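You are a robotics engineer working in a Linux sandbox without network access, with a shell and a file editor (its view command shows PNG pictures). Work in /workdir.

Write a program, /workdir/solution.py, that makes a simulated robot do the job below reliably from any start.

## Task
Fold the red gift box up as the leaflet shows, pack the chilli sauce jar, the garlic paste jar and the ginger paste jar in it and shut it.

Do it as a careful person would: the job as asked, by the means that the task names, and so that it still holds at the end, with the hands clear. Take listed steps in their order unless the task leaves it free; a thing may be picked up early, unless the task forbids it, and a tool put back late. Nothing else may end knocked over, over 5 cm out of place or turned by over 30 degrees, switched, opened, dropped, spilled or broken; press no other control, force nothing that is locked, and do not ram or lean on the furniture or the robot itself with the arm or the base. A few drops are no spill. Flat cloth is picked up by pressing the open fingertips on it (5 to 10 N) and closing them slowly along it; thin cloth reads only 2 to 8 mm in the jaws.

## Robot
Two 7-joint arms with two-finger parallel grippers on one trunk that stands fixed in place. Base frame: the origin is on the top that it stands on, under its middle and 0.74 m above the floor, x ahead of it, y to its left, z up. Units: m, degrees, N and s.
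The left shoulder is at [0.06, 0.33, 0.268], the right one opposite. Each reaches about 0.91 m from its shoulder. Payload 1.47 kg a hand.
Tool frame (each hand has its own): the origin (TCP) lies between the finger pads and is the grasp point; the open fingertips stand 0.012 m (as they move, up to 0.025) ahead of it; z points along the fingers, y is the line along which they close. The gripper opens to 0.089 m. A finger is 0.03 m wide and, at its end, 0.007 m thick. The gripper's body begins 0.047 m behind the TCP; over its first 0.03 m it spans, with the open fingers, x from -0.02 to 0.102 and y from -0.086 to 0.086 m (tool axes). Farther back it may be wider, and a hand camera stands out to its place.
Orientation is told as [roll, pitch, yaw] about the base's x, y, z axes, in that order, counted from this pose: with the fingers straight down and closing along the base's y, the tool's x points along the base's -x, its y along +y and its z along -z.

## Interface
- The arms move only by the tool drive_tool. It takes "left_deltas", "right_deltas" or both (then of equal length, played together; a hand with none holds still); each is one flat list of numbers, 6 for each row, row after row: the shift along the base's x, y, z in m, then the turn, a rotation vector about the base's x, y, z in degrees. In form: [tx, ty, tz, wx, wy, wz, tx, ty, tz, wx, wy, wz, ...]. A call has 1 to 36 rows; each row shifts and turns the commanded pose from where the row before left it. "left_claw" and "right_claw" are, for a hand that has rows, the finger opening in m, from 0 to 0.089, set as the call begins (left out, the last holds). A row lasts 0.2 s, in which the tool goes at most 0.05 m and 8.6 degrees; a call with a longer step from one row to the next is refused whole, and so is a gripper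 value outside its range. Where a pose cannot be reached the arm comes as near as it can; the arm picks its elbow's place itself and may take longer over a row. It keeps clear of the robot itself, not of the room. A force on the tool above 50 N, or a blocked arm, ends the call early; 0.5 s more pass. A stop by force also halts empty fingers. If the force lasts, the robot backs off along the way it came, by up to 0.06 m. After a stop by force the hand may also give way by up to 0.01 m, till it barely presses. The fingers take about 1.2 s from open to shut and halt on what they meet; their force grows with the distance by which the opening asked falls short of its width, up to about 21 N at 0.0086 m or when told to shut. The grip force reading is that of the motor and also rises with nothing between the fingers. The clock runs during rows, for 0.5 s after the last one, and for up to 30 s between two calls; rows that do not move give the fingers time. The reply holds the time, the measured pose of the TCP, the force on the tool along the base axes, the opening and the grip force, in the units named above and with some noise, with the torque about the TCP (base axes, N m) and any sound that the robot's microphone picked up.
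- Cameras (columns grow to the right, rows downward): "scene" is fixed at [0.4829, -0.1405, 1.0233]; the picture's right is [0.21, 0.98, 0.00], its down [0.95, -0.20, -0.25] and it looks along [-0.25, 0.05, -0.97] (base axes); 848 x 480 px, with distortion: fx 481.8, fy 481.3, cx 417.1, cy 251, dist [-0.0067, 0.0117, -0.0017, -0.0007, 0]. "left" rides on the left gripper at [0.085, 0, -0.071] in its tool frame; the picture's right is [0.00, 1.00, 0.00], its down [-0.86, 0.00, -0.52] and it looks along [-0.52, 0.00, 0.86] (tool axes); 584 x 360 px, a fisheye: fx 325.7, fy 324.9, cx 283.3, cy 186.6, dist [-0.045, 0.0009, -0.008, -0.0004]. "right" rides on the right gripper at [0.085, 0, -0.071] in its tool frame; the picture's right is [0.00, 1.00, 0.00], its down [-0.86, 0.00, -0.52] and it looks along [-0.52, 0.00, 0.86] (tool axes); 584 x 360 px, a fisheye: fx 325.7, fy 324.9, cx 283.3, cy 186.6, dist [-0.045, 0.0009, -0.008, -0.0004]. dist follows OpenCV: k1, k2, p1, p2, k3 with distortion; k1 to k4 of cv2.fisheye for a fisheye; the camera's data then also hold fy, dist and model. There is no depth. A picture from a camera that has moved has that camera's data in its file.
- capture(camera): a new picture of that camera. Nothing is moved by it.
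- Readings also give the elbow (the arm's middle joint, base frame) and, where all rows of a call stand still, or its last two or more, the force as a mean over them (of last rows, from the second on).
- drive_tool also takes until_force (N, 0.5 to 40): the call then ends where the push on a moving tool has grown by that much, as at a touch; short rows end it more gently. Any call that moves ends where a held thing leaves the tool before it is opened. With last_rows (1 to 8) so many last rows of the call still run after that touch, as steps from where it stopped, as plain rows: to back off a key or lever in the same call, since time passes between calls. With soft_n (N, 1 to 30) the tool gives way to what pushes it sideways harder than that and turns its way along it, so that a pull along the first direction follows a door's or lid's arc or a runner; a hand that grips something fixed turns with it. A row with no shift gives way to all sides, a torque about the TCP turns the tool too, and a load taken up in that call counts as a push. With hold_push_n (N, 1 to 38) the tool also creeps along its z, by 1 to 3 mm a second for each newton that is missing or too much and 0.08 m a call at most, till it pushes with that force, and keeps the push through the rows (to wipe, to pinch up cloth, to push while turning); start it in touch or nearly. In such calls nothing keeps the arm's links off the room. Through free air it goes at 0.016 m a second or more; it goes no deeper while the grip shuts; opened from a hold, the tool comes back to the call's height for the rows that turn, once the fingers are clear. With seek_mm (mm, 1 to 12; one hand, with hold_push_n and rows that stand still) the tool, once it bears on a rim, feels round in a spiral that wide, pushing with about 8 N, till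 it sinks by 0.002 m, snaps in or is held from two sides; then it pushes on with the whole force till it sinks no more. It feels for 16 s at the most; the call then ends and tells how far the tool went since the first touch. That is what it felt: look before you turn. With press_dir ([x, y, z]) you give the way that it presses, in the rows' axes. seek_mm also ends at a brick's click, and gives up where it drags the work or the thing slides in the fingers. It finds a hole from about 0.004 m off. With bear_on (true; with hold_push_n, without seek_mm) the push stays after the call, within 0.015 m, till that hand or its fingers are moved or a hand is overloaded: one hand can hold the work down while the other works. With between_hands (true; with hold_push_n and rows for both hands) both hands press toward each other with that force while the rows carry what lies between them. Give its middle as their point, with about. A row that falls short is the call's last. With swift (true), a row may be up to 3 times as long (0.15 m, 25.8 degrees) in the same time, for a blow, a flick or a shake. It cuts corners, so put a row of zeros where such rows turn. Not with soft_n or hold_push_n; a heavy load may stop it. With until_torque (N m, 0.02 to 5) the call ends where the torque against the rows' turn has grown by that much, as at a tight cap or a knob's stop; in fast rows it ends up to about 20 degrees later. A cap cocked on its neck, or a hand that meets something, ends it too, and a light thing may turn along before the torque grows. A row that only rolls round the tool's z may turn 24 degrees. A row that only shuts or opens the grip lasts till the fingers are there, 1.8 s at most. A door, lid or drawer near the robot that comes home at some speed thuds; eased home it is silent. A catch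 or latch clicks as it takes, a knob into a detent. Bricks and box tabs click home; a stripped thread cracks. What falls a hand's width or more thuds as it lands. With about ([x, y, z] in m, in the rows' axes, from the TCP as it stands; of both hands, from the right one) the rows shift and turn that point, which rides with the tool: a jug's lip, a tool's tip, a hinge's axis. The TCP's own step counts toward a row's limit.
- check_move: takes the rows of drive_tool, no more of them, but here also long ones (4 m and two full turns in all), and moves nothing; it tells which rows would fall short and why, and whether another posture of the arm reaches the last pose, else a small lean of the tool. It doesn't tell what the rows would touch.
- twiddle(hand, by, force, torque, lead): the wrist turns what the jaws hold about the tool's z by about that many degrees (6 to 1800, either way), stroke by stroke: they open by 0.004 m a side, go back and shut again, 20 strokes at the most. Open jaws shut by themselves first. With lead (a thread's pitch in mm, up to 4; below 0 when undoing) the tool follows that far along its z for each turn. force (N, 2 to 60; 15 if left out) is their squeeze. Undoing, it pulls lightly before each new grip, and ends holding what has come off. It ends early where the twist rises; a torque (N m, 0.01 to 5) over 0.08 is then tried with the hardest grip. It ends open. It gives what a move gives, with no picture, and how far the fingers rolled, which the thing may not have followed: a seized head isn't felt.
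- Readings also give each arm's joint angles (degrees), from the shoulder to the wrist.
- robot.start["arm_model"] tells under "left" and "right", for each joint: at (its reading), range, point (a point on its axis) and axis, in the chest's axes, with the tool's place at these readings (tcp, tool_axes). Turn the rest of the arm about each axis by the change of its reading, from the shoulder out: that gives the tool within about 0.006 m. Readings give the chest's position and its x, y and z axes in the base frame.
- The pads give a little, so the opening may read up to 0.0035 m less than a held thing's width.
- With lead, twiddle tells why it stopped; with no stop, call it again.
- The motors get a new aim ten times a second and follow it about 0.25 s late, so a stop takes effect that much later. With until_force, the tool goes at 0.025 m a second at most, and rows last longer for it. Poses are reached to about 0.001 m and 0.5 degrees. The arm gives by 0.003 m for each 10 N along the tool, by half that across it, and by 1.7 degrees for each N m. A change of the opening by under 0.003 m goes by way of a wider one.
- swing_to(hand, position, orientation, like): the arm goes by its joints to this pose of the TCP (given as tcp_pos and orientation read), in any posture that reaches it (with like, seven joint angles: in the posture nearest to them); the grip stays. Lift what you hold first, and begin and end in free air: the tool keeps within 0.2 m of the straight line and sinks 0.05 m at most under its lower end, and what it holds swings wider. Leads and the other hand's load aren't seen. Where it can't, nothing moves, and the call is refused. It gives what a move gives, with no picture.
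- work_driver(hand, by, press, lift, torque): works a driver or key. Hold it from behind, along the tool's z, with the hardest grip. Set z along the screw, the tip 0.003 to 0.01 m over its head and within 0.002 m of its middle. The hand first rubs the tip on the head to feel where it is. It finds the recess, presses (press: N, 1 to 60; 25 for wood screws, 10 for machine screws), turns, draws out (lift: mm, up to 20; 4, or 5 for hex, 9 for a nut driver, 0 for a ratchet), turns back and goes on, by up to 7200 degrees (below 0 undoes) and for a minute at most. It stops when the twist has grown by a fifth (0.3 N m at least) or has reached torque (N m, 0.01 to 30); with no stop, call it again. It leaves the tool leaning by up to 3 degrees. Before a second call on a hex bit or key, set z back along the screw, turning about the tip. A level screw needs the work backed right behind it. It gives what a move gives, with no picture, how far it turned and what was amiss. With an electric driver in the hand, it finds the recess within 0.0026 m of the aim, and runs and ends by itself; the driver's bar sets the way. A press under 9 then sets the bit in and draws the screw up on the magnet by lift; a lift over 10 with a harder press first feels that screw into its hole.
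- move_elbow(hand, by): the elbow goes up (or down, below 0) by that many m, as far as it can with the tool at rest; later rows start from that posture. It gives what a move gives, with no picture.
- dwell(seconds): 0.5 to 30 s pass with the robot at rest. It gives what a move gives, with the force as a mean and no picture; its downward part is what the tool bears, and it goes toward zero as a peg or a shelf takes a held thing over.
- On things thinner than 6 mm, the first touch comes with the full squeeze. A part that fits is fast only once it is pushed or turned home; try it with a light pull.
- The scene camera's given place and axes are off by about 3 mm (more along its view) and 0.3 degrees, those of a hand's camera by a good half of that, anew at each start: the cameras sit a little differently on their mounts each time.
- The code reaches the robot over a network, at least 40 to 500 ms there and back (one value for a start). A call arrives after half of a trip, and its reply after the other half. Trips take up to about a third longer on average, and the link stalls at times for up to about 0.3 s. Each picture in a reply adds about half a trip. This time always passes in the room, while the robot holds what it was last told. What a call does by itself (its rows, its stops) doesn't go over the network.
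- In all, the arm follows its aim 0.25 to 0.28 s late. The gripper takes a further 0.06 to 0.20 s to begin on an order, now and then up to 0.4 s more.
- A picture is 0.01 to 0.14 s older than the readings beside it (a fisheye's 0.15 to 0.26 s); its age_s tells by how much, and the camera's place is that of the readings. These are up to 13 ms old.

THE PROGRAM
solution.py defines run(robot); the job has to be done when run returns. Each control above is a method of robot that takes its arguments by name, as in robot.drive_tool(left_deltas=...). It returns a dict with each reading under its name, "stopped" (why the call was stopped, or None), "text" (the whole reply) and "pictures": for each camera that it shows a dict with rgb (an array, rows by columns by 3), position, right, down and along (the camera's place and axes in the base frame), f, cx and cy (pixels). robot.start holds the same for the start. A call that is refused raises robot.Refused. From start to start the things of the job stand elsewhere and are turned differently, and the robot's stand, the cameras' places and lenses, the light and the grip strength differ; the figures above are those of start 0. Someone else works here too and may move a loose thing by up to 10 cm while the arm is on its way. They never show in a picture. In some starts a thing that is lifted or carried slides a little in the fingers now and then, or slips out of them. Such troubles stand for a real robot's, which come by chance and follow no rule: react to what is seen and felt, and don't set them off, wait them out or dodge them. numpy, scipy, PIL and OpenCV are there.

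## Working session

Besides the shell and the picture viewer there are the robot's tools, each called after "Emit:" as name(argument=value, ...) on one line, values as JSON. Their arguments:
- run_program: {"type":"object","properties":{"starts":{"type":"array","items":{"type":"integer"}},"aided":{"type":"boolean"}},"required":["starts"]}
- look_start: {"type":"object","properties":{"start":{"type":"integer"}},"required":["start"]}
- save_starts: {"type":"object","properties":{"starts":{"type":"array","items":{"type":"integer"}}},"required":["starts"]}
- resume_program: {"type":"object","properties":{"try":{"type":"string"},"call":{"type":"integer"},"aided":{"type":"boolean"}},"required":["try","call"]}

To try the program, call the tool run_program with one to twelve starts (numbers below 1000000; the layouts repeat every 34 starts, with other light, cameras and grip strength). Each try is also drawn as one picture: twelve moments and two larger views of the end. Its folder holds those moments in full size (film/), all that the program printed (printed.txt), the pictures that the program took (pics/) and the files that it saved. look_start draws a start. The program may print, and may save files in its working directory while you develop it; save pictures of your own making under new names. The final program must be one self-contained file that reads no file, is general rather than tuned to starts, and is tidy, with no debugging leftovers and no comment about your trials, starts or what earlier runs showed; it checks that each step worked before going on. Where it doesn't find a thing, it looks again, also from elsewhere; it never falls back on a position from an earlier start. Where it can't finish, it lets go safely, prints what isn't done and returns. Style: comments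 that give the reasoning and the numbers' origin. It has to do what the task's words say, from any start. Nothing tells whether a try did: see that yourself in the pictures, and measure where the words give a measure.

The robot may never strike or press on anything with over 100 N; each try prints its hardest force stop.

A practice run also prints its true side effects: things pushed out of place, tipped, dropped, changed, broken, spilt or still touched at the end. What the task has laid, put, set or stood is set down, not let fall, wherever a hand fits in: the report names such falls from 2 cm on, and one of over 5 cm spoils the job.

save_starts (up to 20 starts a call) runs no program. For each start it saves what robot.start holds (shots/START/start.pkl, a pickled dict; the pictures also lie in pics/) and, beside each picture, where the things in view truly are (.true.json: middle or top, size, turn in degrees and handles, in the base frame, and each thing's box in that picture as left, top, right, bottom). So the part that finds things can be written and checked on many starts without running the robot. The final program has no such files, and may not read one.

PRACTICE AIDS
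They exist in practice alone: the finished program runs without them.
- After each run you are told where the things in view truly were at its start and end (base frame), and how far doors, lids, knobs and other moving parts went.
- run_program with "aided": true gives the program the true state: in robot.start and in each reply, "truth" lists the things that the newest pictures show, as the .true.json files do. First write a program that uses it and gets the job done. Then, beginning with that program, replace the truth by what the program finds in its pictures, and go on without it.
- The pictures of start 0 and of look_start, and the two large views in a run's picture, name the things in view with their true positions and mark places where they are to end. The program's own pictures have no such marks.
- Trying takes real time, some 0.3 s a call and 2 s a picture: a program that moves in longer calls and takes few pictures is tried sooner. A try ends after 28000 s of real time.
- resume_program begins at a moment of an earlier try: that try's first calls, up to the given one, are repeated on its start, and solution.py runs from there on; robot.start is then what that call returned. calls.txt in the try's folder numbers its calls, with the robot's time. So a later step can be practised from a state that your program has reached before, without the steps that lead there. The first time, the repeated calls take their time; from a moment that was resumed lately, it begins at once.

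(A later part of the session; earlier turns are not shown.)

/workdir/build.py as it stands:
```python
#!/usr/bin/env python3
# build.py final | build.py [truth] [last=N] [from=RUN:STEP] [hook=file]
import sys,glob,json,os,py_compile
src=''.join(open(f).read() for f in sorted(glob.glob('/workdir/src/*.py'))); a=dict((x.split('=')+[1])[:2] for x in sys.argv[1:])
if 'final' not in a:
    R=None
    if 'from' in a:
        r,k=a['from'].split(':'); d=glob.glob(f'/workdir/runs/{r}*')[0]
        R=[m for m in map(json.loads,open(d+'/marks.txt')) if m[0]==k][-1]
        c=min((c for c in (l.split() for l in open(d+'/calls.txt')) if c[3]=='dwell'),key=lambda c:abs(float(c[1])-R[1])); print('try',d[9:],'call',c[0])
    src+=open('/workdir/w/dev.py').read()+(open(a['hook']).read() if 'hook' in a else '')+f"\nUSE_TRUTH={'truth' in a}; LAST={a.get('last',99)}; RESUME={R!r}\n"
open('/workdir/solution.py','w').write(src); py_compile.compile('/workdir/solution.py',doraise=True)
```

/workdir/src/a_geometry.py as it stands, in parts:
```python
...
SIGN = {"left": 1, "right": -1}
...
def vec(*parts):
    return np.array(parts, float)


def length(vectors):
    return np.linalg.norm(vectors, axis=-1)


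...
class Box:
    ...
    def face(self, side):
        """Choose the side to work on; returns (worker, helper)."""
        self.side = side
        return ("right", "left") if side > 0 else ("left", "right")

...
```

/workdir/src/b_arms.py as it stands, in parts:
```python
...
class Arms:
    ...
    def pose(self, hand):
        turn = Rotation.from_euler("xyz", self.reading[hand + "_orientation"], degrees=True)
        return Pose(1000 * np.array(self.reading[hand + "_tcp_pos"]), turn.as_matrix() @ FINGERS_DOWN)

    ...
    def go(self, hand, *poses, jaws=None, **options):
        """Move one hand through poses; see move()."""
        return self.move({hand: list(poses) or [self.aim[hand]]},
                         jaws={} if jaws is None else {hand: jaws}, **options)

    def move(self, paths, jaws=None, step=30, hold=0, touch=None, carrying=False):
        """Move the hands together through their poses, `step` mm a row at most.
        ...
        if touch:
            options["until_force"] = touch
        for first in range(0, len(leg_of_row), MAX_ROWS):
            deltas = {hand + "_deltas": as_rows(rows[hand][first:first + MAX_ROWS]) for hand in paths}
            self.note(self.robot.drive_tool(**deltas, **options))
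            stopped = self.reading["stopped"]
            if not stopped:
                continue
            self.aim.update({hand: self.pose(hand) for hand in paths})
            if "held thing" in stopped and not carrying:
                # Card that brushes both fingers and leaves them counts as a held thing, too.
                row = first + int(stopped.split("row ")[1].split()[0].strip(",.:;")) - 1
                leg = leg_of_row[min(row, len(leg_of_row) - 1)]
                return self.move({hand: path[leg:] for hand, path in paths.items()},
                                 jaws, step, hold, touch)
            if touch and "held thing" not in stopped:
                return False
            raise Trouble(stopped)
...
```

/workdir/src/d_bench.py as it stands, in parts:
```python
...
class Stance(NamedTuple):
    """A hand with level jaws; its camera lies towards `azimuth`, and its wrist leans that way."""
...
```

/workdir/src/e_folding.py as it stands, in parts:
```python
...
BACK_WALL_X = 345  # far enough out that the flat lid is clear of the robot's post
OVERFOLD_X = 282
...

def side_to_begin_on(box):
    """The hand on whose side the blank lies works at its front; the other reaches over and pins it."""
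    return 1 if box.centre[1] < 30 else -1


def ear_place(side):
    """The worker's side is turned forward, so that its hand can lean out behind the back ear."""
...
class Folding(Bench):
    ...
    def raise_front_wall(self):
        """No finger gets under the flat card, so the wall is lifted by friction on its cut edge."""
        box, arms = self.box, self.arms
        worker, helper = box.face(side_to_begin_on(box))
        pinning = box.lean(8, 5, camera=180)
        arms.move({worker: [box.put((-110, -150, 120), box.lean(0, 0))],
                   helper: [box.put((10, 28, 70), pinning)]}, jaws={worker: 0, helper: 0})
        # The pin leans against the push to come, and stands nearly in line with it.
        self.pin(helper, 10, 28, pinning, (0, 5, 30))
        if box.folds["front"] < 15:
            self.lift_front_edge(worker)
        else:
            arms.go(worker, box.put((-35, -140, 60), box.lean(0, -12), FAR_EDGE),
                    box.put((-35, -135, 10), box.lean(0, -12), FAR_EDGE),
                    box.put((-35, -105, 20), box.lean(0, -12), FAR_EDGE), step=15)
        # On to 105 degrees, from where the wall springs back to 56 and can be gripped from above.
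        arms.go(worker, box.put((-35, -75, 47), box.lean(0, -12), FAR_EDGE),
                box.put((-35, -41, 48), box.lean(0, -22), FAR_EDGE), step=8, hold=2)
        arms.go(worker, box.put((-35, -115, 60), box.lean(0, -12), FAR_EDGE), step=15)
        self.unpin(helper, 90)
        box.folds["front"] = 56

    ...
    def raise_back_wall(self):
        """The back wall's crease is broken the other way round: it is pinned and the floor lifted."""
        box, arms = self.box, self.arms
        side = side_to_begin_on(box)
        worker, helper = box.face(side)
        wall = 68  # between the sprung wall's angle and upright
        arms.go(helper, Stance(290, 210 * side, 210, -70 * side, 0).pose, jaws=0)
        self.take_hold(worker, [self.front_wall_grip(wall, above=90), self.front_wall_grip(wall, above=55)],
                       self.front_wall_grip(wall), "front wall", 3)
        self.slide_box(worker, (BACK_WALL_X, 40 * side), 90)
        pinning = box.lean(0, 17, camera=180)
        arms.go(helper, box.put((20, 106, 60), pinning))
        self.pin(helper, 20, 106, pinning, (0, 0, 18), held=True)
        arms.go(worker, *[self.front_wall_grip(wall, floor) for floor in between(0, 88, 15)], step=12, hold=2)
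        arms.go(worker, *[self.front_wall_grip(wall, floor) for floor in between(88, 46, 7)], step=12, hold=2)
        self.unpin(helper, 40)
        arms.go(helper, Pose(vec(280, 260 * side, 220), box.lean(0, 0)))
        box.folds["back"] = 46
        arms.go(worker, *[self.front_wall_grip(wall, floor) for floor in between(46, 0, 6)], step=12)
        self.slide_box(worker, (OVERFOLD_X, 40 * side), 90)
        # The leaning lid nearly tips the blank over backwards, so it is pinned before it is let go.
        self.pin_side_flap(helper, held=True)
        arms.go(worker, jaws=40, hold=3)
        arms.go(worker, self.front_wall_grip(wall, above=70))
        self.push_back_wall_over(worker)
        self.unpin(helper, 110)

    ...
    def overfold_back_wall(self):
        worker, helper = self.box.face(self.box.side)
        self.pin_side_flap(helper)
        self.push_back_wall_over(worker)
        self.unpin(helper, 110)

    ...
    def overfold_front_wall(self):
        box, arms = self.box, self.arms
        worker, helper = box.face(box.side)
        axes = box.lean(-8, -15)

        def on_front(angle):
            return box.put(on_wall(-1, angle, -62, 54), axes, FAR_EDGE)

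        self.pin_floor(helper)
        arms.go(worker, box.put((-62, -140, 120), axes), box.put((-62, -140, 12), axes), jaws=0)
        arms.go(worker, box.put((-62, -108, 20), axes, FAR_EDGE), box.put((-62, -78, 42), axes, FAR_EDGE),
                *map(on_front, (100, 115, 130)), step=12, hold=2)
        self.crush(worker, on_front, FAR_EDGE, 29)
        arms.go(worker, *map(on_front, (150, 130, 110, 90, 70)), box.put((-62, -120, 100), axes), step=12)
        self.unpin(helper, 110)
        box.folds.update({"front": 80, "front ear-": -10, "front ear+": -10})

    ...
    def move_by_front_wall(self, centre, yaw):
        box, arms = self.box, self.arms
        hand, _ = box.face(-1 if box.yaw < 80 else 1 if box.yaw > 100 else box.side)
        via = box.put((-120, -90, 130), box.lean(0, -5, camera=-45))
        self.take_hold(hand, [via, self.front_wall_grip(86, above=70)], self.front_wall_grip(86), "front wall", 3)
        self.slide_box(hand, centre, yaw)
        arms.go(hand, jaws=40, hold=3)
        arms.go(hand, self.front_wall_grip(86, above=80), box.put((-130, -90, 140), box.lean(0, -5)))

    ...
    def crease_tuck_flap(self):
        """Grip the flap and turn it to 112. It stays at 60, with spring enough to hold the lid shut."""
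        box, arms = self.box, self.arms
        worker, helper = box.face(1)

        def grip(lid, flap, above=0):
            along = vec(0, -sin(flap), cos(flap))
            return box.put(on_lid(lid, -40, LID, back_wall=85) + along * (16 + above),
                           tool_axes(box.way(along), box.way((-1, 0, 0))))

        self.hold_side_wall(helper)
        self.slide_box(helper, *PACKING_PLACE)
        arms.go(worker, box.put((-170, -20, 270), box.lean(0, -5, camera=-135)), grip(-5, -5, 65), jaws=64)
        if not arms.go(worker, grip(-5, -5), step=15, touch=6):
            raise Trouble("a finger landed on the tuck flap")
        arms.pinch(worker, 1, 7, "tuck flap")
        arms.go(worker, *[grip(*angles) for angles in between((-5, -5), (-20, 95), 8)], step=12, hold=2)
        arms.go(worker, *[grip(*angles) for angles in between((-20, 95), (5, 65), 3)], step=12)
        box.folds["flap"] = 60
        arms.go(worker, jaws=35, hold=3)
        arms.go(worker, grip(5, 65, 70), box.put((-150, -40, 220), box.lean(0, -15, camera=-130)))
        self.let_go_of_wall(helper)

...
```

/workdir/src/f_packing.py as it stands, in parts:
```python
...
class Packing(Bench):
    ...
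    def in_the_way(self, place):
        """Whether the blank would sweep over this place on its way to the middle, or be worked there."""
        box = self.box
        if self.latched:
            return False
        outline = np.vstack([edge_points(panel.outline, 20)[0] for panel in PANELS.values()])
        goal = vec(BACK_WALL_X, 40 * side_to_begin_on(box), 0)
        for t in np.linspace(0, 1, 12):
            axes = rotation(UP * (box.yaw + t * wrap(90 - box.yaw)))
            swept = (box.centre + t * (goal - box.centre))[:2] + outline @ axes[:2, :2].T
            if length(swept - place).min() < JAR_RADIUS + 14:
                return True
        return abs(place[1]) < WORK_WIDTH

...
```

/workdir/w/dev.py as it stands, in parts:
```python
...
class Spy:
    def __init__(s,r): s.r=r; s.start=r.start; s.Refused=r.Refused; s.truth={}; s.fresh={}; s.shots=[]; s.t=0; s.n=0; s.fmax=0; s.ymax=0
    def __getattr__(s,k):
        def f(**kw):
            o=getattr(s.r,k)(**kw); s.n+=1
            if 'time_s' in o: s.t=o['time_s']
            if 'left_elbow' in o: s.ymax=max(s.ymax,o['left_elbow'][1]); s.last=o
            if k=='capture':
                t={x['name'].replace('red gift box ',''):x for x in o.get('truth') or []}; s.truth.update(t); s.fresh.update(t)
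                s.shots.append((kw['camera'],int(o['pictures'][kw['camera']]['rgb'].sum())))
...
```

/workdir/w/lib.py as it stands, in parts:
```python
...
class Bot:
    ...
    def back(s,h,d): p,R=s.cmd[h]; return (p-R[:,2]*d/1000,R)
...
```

View /workdir/w/v.png

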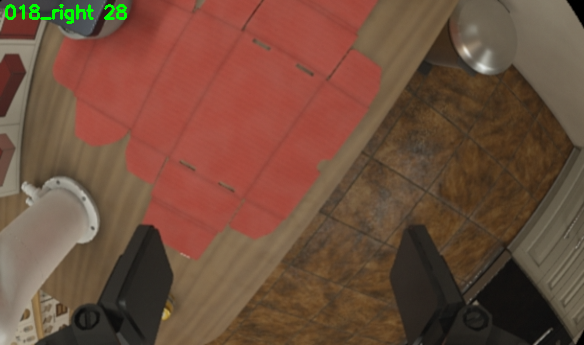

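```bash
cd /workdir && python3 - <<'E'
p='src/b_arms.py'; s=open(p).read()
s=s.replace('''            self.aim.update({hand: self.pose(hand) for hand in paths})
            if "held thing" in stopped and not carrying:''','''            # A stop sets the aims of both hands to where they are, so a pin has to be put back.
            pins = {hand: [aim] for hand, aim in self.aim.items()
                    if hand not in paths and length(aim.place - self.pose(hand).place) > 3}
            self.aim = {hand: self.pose(hand) for hand in SIGN}
            if "held thing" in stopped and not carrying:
                if pins:
                    self.move(pins, step=2)''')
open(p,'w').write(s)
p='src/e_folding.py'; s=open(p).read()
s=s.replace('''        side = side_to_begin_on(box)
        worker, helper = box.face(side)
        wall = 68''','''        # The right hand is the worker: behind the lid an elbow swings far out, and the left has no room.
        worker, helper = box.face(1)
        wall = 68''')
s=s.replace("arms.go(helper, Stance(290, 210 * side, 210, -70 * side, 0).pose, jaws=0)","arms.go(helper, Stance(330, 290, 240, -60, 0).pose, jaws=0)")
s=s.replace("(BACK_WALL_X, 40 * side)","(BACK_WALL_X, 40)").replace("(OVERFOLD_X, 40 * side)","(OVERFOLD_X, 40)").replace("vec(280, 260 * side, 220)","vec(300, 250, 220)")
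s=s.replace("self.box.face(self.box.side)","self.box.face(1)").replace("worker, helper = box.face(box.side)","worker, helper = box.face(1)")
s=s.replace('''def side_to_begin_on(box):
    """The hand on whose side the blank lies works at its front; the other reaches over and pins it."""
    return 1 if box.centre[1] < 30 else -1


''','')
s=s.replace('''        worker, helper = box.face(side_to_begin_on(box))
        pinning''','''        # The hand on whose side the blank lies works at its front; the other reaches over and pins it.
        worker, helper = box.face(1 if box.centre[1] < 30 else -1)
        pinning''')
s=s.replace("hand, _ = box.face(-1 if box.yaw < 80 else 1 if box.yaw > 100 else box.side)","hand, _ = box.face(1 if box.yaw > 80 else -1)")
open(p,'w').write(s)
p='src/f_packing.py'; s=open(p).read()
s=s.replace("40 * side_to_begin_on(box), 0)","40, 0)")
open(p,'w').write(s)
p='w/dev.py'; s=open(p).read()
s=s.replace('''                s.fresh={}
''','''                s.fresh={}
                import sys; fr=sys._getframe(1); names=[]
                while fr and len(names)<3:
                    if fr.f_code.co_name not in ('move','go','note','<lambda>','carry_out','run','move_both'): names.append(fr.f_code.co_name)
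                    fr=fr.f_back
                with open('trace.txt','a') as tf: tf.write(f"{s.n} {s.t:.0f} {'<'.join(names[:2])} "+' '.join(h[0].upper()+('*' if h+'_deltas' in kw else ' ')+','.join(f'{x*1000:.0f}' for x in o[h+'_tcp_pos'])+' F'+','.join(f'{x:.0f}' for x in o.get(h+'_mean force',o[h+'_wrist_force']))+f" w{o[h+'_width']*1000:.1f}" for h in SIGN)+f" ey{o['left_elbow'][1]*1000:.0f},{o['right_elbow'][1]*1000:.0f} {(o['stopped'] or '')[:60]} |{o['left_joint angles']}{o['right_joint angles']}\\n")
''')
open(p,'w').write(s)
E
cat > tr.sh <<'E'
#!/bin/bash
# tr.sh run t0 t1 [grep]
awk -v a=$2 -v b=$3 '$2>=a && $2<=b' /workdir/runs/$1*/trace.txt | grep -E "${4:-.}" | cut -d'|' -f1 | cut -d' ' -f2-
E
chmod +x tr.sh; ./build.py truth last=6
```

```text
(no output)
```

Emit:
run_program(starts=[12,23], aided=true)

```text
start 12: the program ran to its end; ended at 218 s after 128 calls; force stops 1, the hardest at 50 N; side effects: none; picture: runs/052_start12/film.png
truly, at the start (base frame, m): red gift box middle [0.219, -0.043, 0.002], turned 60.0 degrees; chilli sauce jar middle [0.256, 0.339, 0.02], turned 80.0 degrees; red gift box inside top [0.215, -0.041, 0.003], turned 60.0 degrees; garlic paste jar middle [0.296, 0.213, 0.02], turned -113.0 degrees; ginger paste jar middle [0.28, -0.372, 0.02], turned -31.0 degrees; red gift box right inner wall middle [0.32, 0.132, 0.002], turned to 0.0 degrees (shut 90.0, open 0.0); red gift box right wall top middle [0.302, 0.101, 0.002], turned to 0.0 degrees (shut 90.0, open 0.0); red gift box right outer wall middle [0.284, 0.07, 0.002], turned to -0.0 degrees (shut 90.0, open 0.0); red gift box front wall middle [0.295, -0.088, 0.002], turned to 0.0 degrees (shut 90.0, open 0.0); red gift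 box right front ear middle [0.355, 0.017, 0.002], turned to -0.0 degrees (shut 90.0, open 0.0); red gift box right back ear middle [0.203, 0.105, 0.002], turned to 0.0 degrees (shut 90.0, open 0.0); red gift box left front ear middle [0.234, -0.191, 0.002], turned to -0.0 degrees (shut 90.0, open 0.0); red gift box right lid wing middle [0.122, 0.142, 0.002], turned to 0.0 degrees (shut 90.0, open 0.0); red gift box left outer wall middle [0.153, -0.156, 0.002], turned to -0.0 degrees (shut 90.0, open 0.0); red gift box back wall middle [0.141, 0.002, 0.002], turned to -0.0 degrees (shut 90.0, open 0.0); red gift box left wall top middle [0.135, -0.187, 0.002], turned to 0.0 degrees (shut 90.0, open 0.0)
truly, at the end (base frame, m): red gift box middle [0.193, -0.024, 0.002], turned 57.0 degrees; chilli sauce jar middle [0.256, 0.339, 0.02], turned 80.0 degrees; red gift box inside top [0.19, -0.022, 0.003], turned 57.0 degrees; garlic paste jar middle [0.254, 0.414, 0.02], turned -38.0 degrees; ginger paste jar middle [0.28, -0.372, 0.02], turned -31.0 degrees; red gift box right inner wall middle [0.302, 0.146, 0.002], turned to -0.0 degrees (shut 90.0, open 0.0); red gift box right front ear middle [0.328, 0.032, 0.017], turned to 0.0 degrees (shut 90.0, open 0.0); red gift box right wall top middle [0.283, 0.117, 0.002], turned to -0.0 degrees (shut 90.0, open 0.0); red gift box front wall middle [0.264, -0.069, 0.018], turned to 30.8 degrees (shut 90.0, open 0.0); red gift box right outer wall middle [0.264, 0.086, 0.002], turned to 0.0 degrees (shut 90.0, open 0.0); red gift box left front ear middle [0.198, -0.17, 0.017], turned to -0.0 degrees (shut 90.0, open 0.0); red gift box right back ear middle [0.184, 0.125, 0.002], turned to 0.0 degrees (shut 90.0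, open 0.0); red gift box left outer wall middle [0.122, -0.134, 0.002], turned to 0.0 degrees (shut 90.0, open 0.0); red gift box right lid wing middle [0.104, 0.165, 0.002], turned to 0.0 degrees (shut 90.0, open 0.0); red gift box left wall top middle [0.103, -0.164, 0.002], turned to -0.0 degrees (shut 90.0, open 0.0); red gift box back wall middle [0.118, 0.024, 0.002], turned to -0.4 degrees (shut 90.0, open 0.0)
truly, parts that move: red gift box right inner wall turns from 90 (shut) to 0 (open) degrees: 0 at the start, 0 to 0 on the way, -0 at the end; red gift box right wall top turns from 90 (shut) to 0 (open) degrees: 0 at the start, 0 to 0 on the way, -0 at the end; red gift box right outer wall turns from 90 (shut) to 0 (open) degrees: -0 at the start, -0 to 0.5 on the way, 0 at the end; red gift box front wall turns from 90 (shut) to 0 (open) degrees: 0 at the start, 0 to 46 on the way, 30.8 at the end; red gift box right front ear turns from 90 (shut) to 0 (open) degrees: -0 at the start, -0 to -0 on the way, 0 at the end; red gift box right back ear turns from 90 (shut) to 0 (open) degrees: 0 at the start, 0 to 0 on the way, 0 at the end; red gift box left front ear turns from 90 (shut) to 0 (open) degrees: -0 at the start, -0 to -0 on the way, -0 at the end; red gift box right lid wing turns from 90 (shut) to 0 (open) degrees: 0 at the start, 0 to 0 on the way, 0 at the end
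[37s] survey: box 219,-43,60  ey0.37
jars [[256, 339], [296, 213], [280, -372]]
[71s] 0 clear the table: box 219,-43,60  ey0.37
  jars [[256, 339], [254, 414], [280, -372]] []
  STOP 106.5 stopped in row 7 (right hand): the force on the tool passed its limit at 50 N (the reading
raise the front wall: stopped in row 7 (right hand): the force on the tool passed its limit at 50 N (the readings are from after the stop); the commanded pose is now the measured one
[122s] 1 raise the front wall: box 218,-43,60 f=42 ey0.38
raise the back wall: the front wall is not in the jaws
raise the back wall: the front wall is not in the jaws
raise the back wall: the front wall is not in the jaws
raise the back wall: the front wall is not in the jaws
[217s] FAILED at 2: it did not work in several tries: box 193,-24,57 f=31 ey0.38
calls 128 cpu 1

start 23: the program ran to its end; ended at 521 s after 307 calls; force stops 0; side effects: none; picture: runs/052_start23/film.png
truly, at the start (base frame, m): red gift box middle [0.165, -0.139, 0.002], turned 57.0 degrees; chilli sauce jar middle [0.196, 0.246, 0.02], turned -144.0 degrees; red gift box inside top [0.162, -0.137, 0.003], turned 57.0 degrees; garlic paste jar middle [0.261, 0.125, 0.02], turned 47.0 degrees; ginger paste jar middle [0.249, -0.393, 0.02], turned -28.0 degrees; red gift box right front ear middle [0.304, -0.086, 0.002], turned to -0.0 degrees (shut 90.0, open 0.0); red gift box right inner wall middle [0.275, 0.03, 0.002], turned to 0.0 degrees (shut 90.0, open 0.0); red gift box right wall top middle [0.256, 0.001, 0.002], turned to 0.0 degrees (shut 90.0, open 0.0); red gift box right outer wall middle [0.237, -0.029, 0.002], turned to -0.0 degrees (shut 90.0, open 0.0); red gift box left front ear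 middle [0.173, -0.287, 0.002], turned to -0.0 degrees (shut 90.0, open 0.0); red gift box front wall middle [0.24, -0.187, 0.002], turned to 0.0 degrees (shut 90.0, open 0.0)
truly, at the end (base frame, m): red gift box middle [0.264, -0.033, 0.002], turned 65.0 degrees; chilli sauce jar middle [0.256, 0.415, 0.02], turned -129.0 degrees; red gift box inside top [0.26, -0.031, 0.003], turned 65.0 degrees; garlic paste jar middle [0.268, 0.345, 0.02], turned 92.0 degrees; ginger paste jar middle [0.249, -0.393, 0.02], turned -28.0 degrees; red gift box right lid wing middle [0.232, 0.104, 0.118], turned to 0.4 degrees (shut 90.0, open 0.0); red gift box right front ear middle [0.338, 0.038, 0.037], turned to 89.1 degrees (shut 90.0, open 0.0); red gift box front wall middle [0.32, -0.059, 0.033], turned to 79.7 degrees (shut 90.0, open 0.0); red gift box left front ear middle [0.258, -0.134, 0.037], turned to 90.2 degrees (shut 90.0, open 0.0); red gift box right inner wall middle [0.349, 0.151, 0.002], turned to 0.1 degrees (shut 90.0, open 0.0); red gift box right back ear middle [0.268, 0.071, 0.038], turned to 88.6 degrees (shut 90.0, open 0.0); red gift box right wall top middle [0.334, 0.119, 0.002], turned to -0.2 degrees (shut 90.0, open 0.0); red gift box tuck flap middle [0.167, 0.012, 0.199], turned to 0.0 degrees (shut 90.0, open 0.0); red gift box right outer wall middle [0.319, 0.086, 0.002], turned to 0.0 degrees (shut 90.0, open 0.0); red gift box lid middle [0.186, 0.004, 0.118], turned to 0.5 degrees (shut 90.0, open 0.0); red gift box left lid wing middle [0.139, -0.097, 0.118], turned to 1.3 degrees (shut 90.0, open 0.0)
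truly, parts that move: red gift box right front ear turns from 90 (shut) to 0 (open) degrees: -0 at the start, -27.9 to 170.1 on the way, 89.1 at the end; red gift box right inner wall turns from 90 (shut) to 0 (open) degrees: 0 at the start, 0 to 0.7 on the way, 0.1 at the end; red gift box right wall top turns from 90 (shut) to 0 (open) degrees: 0 at the start, -0.5 to 0.3 on the way, -0.2 at the end; red gift box right outer wall turns from 90 (shut) to 0 (open) degrees: -0 at the start, -0.1 to 0.5 on the way, 0 at the end; red gift box left front ear turns from 90 (shut) to 0 (open) degrees: -0 at the start, -27.9 to 172 on the way, 90.2 at the end; red gift box front wall turns from 90 (shut) to 0 (open) degrees: 0 at the start, -4.9 to 146.7 on the way, 79.7 at the end; red gift box left outer wall turns from 90 (shut) to 0 (open) degrees: -0 at the start, -0 to 0.5 on the way, 0.3 at the end; red gift box left wall top turns from 90 (shut) to 0 (open) degrees: 0 at the start, -0.6 to 0 on the way, 0 at the end
[36s] survey: box 165,-139,57  ey0.37
jars [[196, 246], [261, 125], [249, -393]]
[96s] 0 clear the table: box 165,-139,57  ey0.38
  jars [[256, 415], [268, 345], [249, -393]] []
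raise the front wall: the finger slipped off the front wall's edge
raise the front wall: the finger slipped off the front wall's edge
[222s] 1 raise the front wall: box 153,-125,54 f=55 ey0.31
[340s] 2 raise the back wall: box 287,40,92 f=28 ey0.32
[342s] 3 crease the back wall: box 287,40,92  ey0.30
[383s] 4 crease the front wall: box 283,40,90 be+=-10 f=86 fe+=-11 fe-=-11 ey0.30
[451s] 5 fold the ears in: box 261,31,115 be-=87 f=79 fe+=-11 fe-=90 ey0.30
[521s] 6 fold the ears in: box 264,-33,65 be+=89 f=80 fe+=89 fe-=90 ey0.31
calls 307 cpu 2
```

```bash
cd /workdir && ls -la src w && wc -l src/*.py
```

```text
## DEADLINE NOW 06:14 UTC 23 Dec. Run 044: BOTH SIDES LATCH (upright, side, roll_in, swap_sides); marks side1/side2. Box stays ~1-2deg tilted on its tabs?
LID PLAN: jars first (row u=-50,0,50 v=-10, jaws along v, vertical hand; awkward jars parked+regrasped at very start). Then holder pinches side (lean fwd), other hand overfolds wing to 130 (cam should draw wings in), swap, wing 2, grip flap from top + rotate to ~110; fork (open jaws on lid back + flap) rotates lid to 65; other hand presses shut.
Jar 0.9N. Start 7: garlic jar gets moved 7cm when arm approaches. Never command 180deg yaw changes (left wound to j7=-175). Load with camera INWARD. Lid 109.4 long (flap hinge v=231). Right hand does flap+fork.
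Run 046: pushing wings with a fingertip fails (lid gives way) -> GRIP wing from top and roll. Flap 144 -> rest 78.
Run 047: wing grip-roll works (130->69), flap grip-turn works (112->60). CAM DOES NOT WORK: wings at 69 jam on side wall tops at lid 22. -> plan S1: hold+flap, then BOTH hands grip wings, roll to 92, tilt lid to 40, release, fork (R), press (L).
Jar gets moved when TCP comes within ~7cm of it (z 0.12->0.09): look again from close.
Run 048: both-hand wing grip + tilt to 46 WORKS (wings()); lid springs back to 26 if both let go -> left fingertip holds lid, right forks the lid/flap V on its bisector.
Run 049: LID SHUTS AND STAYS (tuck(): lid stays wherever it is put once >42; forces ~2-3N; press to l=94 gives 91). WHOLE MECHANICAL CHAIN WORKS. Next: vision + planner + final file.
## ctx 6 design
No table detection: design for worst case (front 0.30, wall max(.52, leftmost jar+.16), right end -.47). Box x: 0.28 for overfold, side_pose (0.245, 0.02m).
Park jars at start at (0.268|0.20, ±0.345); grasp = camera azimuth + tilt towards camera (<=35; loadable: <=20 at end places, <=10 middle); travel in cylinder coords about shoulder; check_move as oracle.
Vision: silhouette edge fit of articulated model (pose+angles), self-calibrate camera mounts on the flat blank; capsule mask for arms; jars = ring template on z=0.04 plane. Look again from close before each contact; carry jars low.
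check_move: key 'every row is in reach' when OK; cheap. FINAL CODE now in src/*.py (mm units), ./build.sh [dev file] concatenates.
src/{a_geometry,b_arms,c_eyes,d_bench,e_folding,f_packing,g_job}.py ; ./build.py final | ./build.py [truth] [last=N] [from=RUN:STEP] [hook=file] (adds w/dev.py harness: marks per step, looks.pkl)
src:
total 88
drwxr-xr-x 2 agent agent  4096 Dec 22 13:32 .
drwxr-xr-x 9 agent agent  4096 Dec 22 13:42 ..
-rw-r--r-- 1 agent agent  8367 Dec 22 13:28 a_geometry.py
-rw-r--r-- 1 agent agent  7192 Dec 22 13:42 b_arms.py
-rw-r--r-- 1 agent agent   674 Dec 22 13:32 c_eyes.py
-rw-r--r-- 1 agent agent  4550 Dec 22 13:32 d_bench.py
-rw-r--r-- 1 agent agent 27516 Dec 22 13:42 e_folding.py
-rw-r--r-- 1 agent agent 13139 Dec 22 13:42 f_packing.py
-rw-r--r-- 1 agent agent  3460 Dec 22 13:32 g_job.py

w:
total 23860
drwxr-xr-x 2 agent agent    4096 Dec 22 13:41 .
drwxr-xr-x 9 agent agent    4096 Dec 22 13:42 ..
-rw-r--r-- 1 agent agent     809 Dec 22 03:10 cam.py
-rw-r--r-- 1 agent agent     745 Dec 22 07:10 crop.py
-rw-r--r-- 1 agent agent    6331 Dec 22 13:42 dev.py
-rw-r--r-- 1 agent agent     599 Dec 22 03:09 e1.py
-rw-r--r-- 1 agent agent     684 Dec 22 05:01 e10.py
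-rw-r--r-- 1 agent agent     678 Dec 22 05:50 e11.py
-rw-r--r-- 1 agent agent     199 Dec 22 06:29 e12.py
-rw-r--r-- 1 agent agent     285 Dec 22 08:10 e13.py
-rw-r--r-- 1 agent agent     525 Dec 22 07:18 e14.py
-rw-r--r-- 1 agent agent     637 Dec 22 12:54 e15.py
-rw-r--r-- 1 agent agent     213 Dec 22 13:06 e16.py
-rw-r--r-- 1 agent agent      74 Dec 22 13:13 e17.py
-rw-r--r-- 1 agent agent    1349 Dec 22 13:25 e18.py
-rw-r--r-- 1 agent agent    1002 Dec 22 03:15 e2.py
-rw-r--r-- 1 agent agent    1609 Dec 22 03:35 e3.py
-rw-r--r-- 1 agent agent     518 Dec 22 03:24 e4.py
-rw-r--r-- 1 agent agent    1555 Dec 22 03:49 e5.py
-rw-r--r-- 1 agent agent     426 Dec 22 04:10 e6.py
-rw-r--r-- 1 agent agent    1468 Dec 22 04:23 e7.py
-rw-r--r-- 1 agent agent    1451 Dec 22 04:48 e8.py
-rw-r--r-- 1 agent agent     417 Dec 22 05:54 e9.py
-rw-r--r-- 1 agent agent    1010 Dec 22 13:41 film.py
-rw-r--r-- 1 agent agent    4080 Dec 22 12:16 geo.py
-rw-r--r-- 1 agent agent     849 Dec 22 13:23 jarview.py
-rw-r--r-- 1 agent agent    2127 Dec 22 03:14 kin.py
-rw-r--r-- 1 agent agent  850785 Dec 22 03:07 leaf.png
-rw-r--r-- 1 agent agent    7010 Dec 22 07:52 lib.py
-rw-r--r-- 1 agent agent     914 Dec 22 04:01 pack.py
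-rw-r--r-- 1 agent agent    1131 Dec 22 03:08 parts.py
-rw-r--r-- 1 agent agent     992 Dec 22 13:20 plan_view.py
-rw-r--r-- 1 agent agent    1031 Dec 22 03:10 rect.py
-rw-r--r-- 1 agent agent     852 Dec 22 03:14 rect2.py
-rw-r--r-- 1 agent agent    1423 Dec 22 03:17 rect3.py
-rw-r--r-- 1 agent agent     891 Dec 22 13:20 rect4.py
-rw-r--r-- 1 agent agent 3302864 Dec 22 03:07 rest.png
-rw-r--r-- 1 agent agent     647 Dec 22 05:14 sheet.py
-rw-r--r-- 1 agent agent 3387030 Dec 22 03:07 sheet0.png
-rw-r--r-- 1 agent agent 3554973 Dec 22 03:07 sheet12.png
-rw-r--r-- 1 agent agent 3359840 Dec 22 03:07 sheet18.png
-rw-r--r-- 1 agent agent 3493086 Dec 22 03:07 sheet24.png
-rw-r--r-- 1 agent agent 2224633 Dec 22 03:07 sheet30.png
-rw-r--r-- 1 agent agent 3258310 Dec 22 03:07 sheet6.png
-rw-r--r-- 1 agent agent   16599 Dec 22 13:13 steps.py
-rw-r--r-- 1 agent agent     764 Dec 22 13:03 t1.py
-rw-r--r-- 1 agent agent     251 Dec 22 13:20 truth.py
-rw-r--r-- 1 agent agent  264447 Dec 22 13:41 v.png
-rw-r--r-- 1 agent agent  532940 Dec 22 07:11 v2.png
  231 src/a_geometry.py
  145 src/b_arms.py
   14 src/c_eyes.py
  112 src/d_bench.py
  510 src/e_folding.py
  256 src/f_packing.py
   83 src/g_job.py
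 1351 total
```

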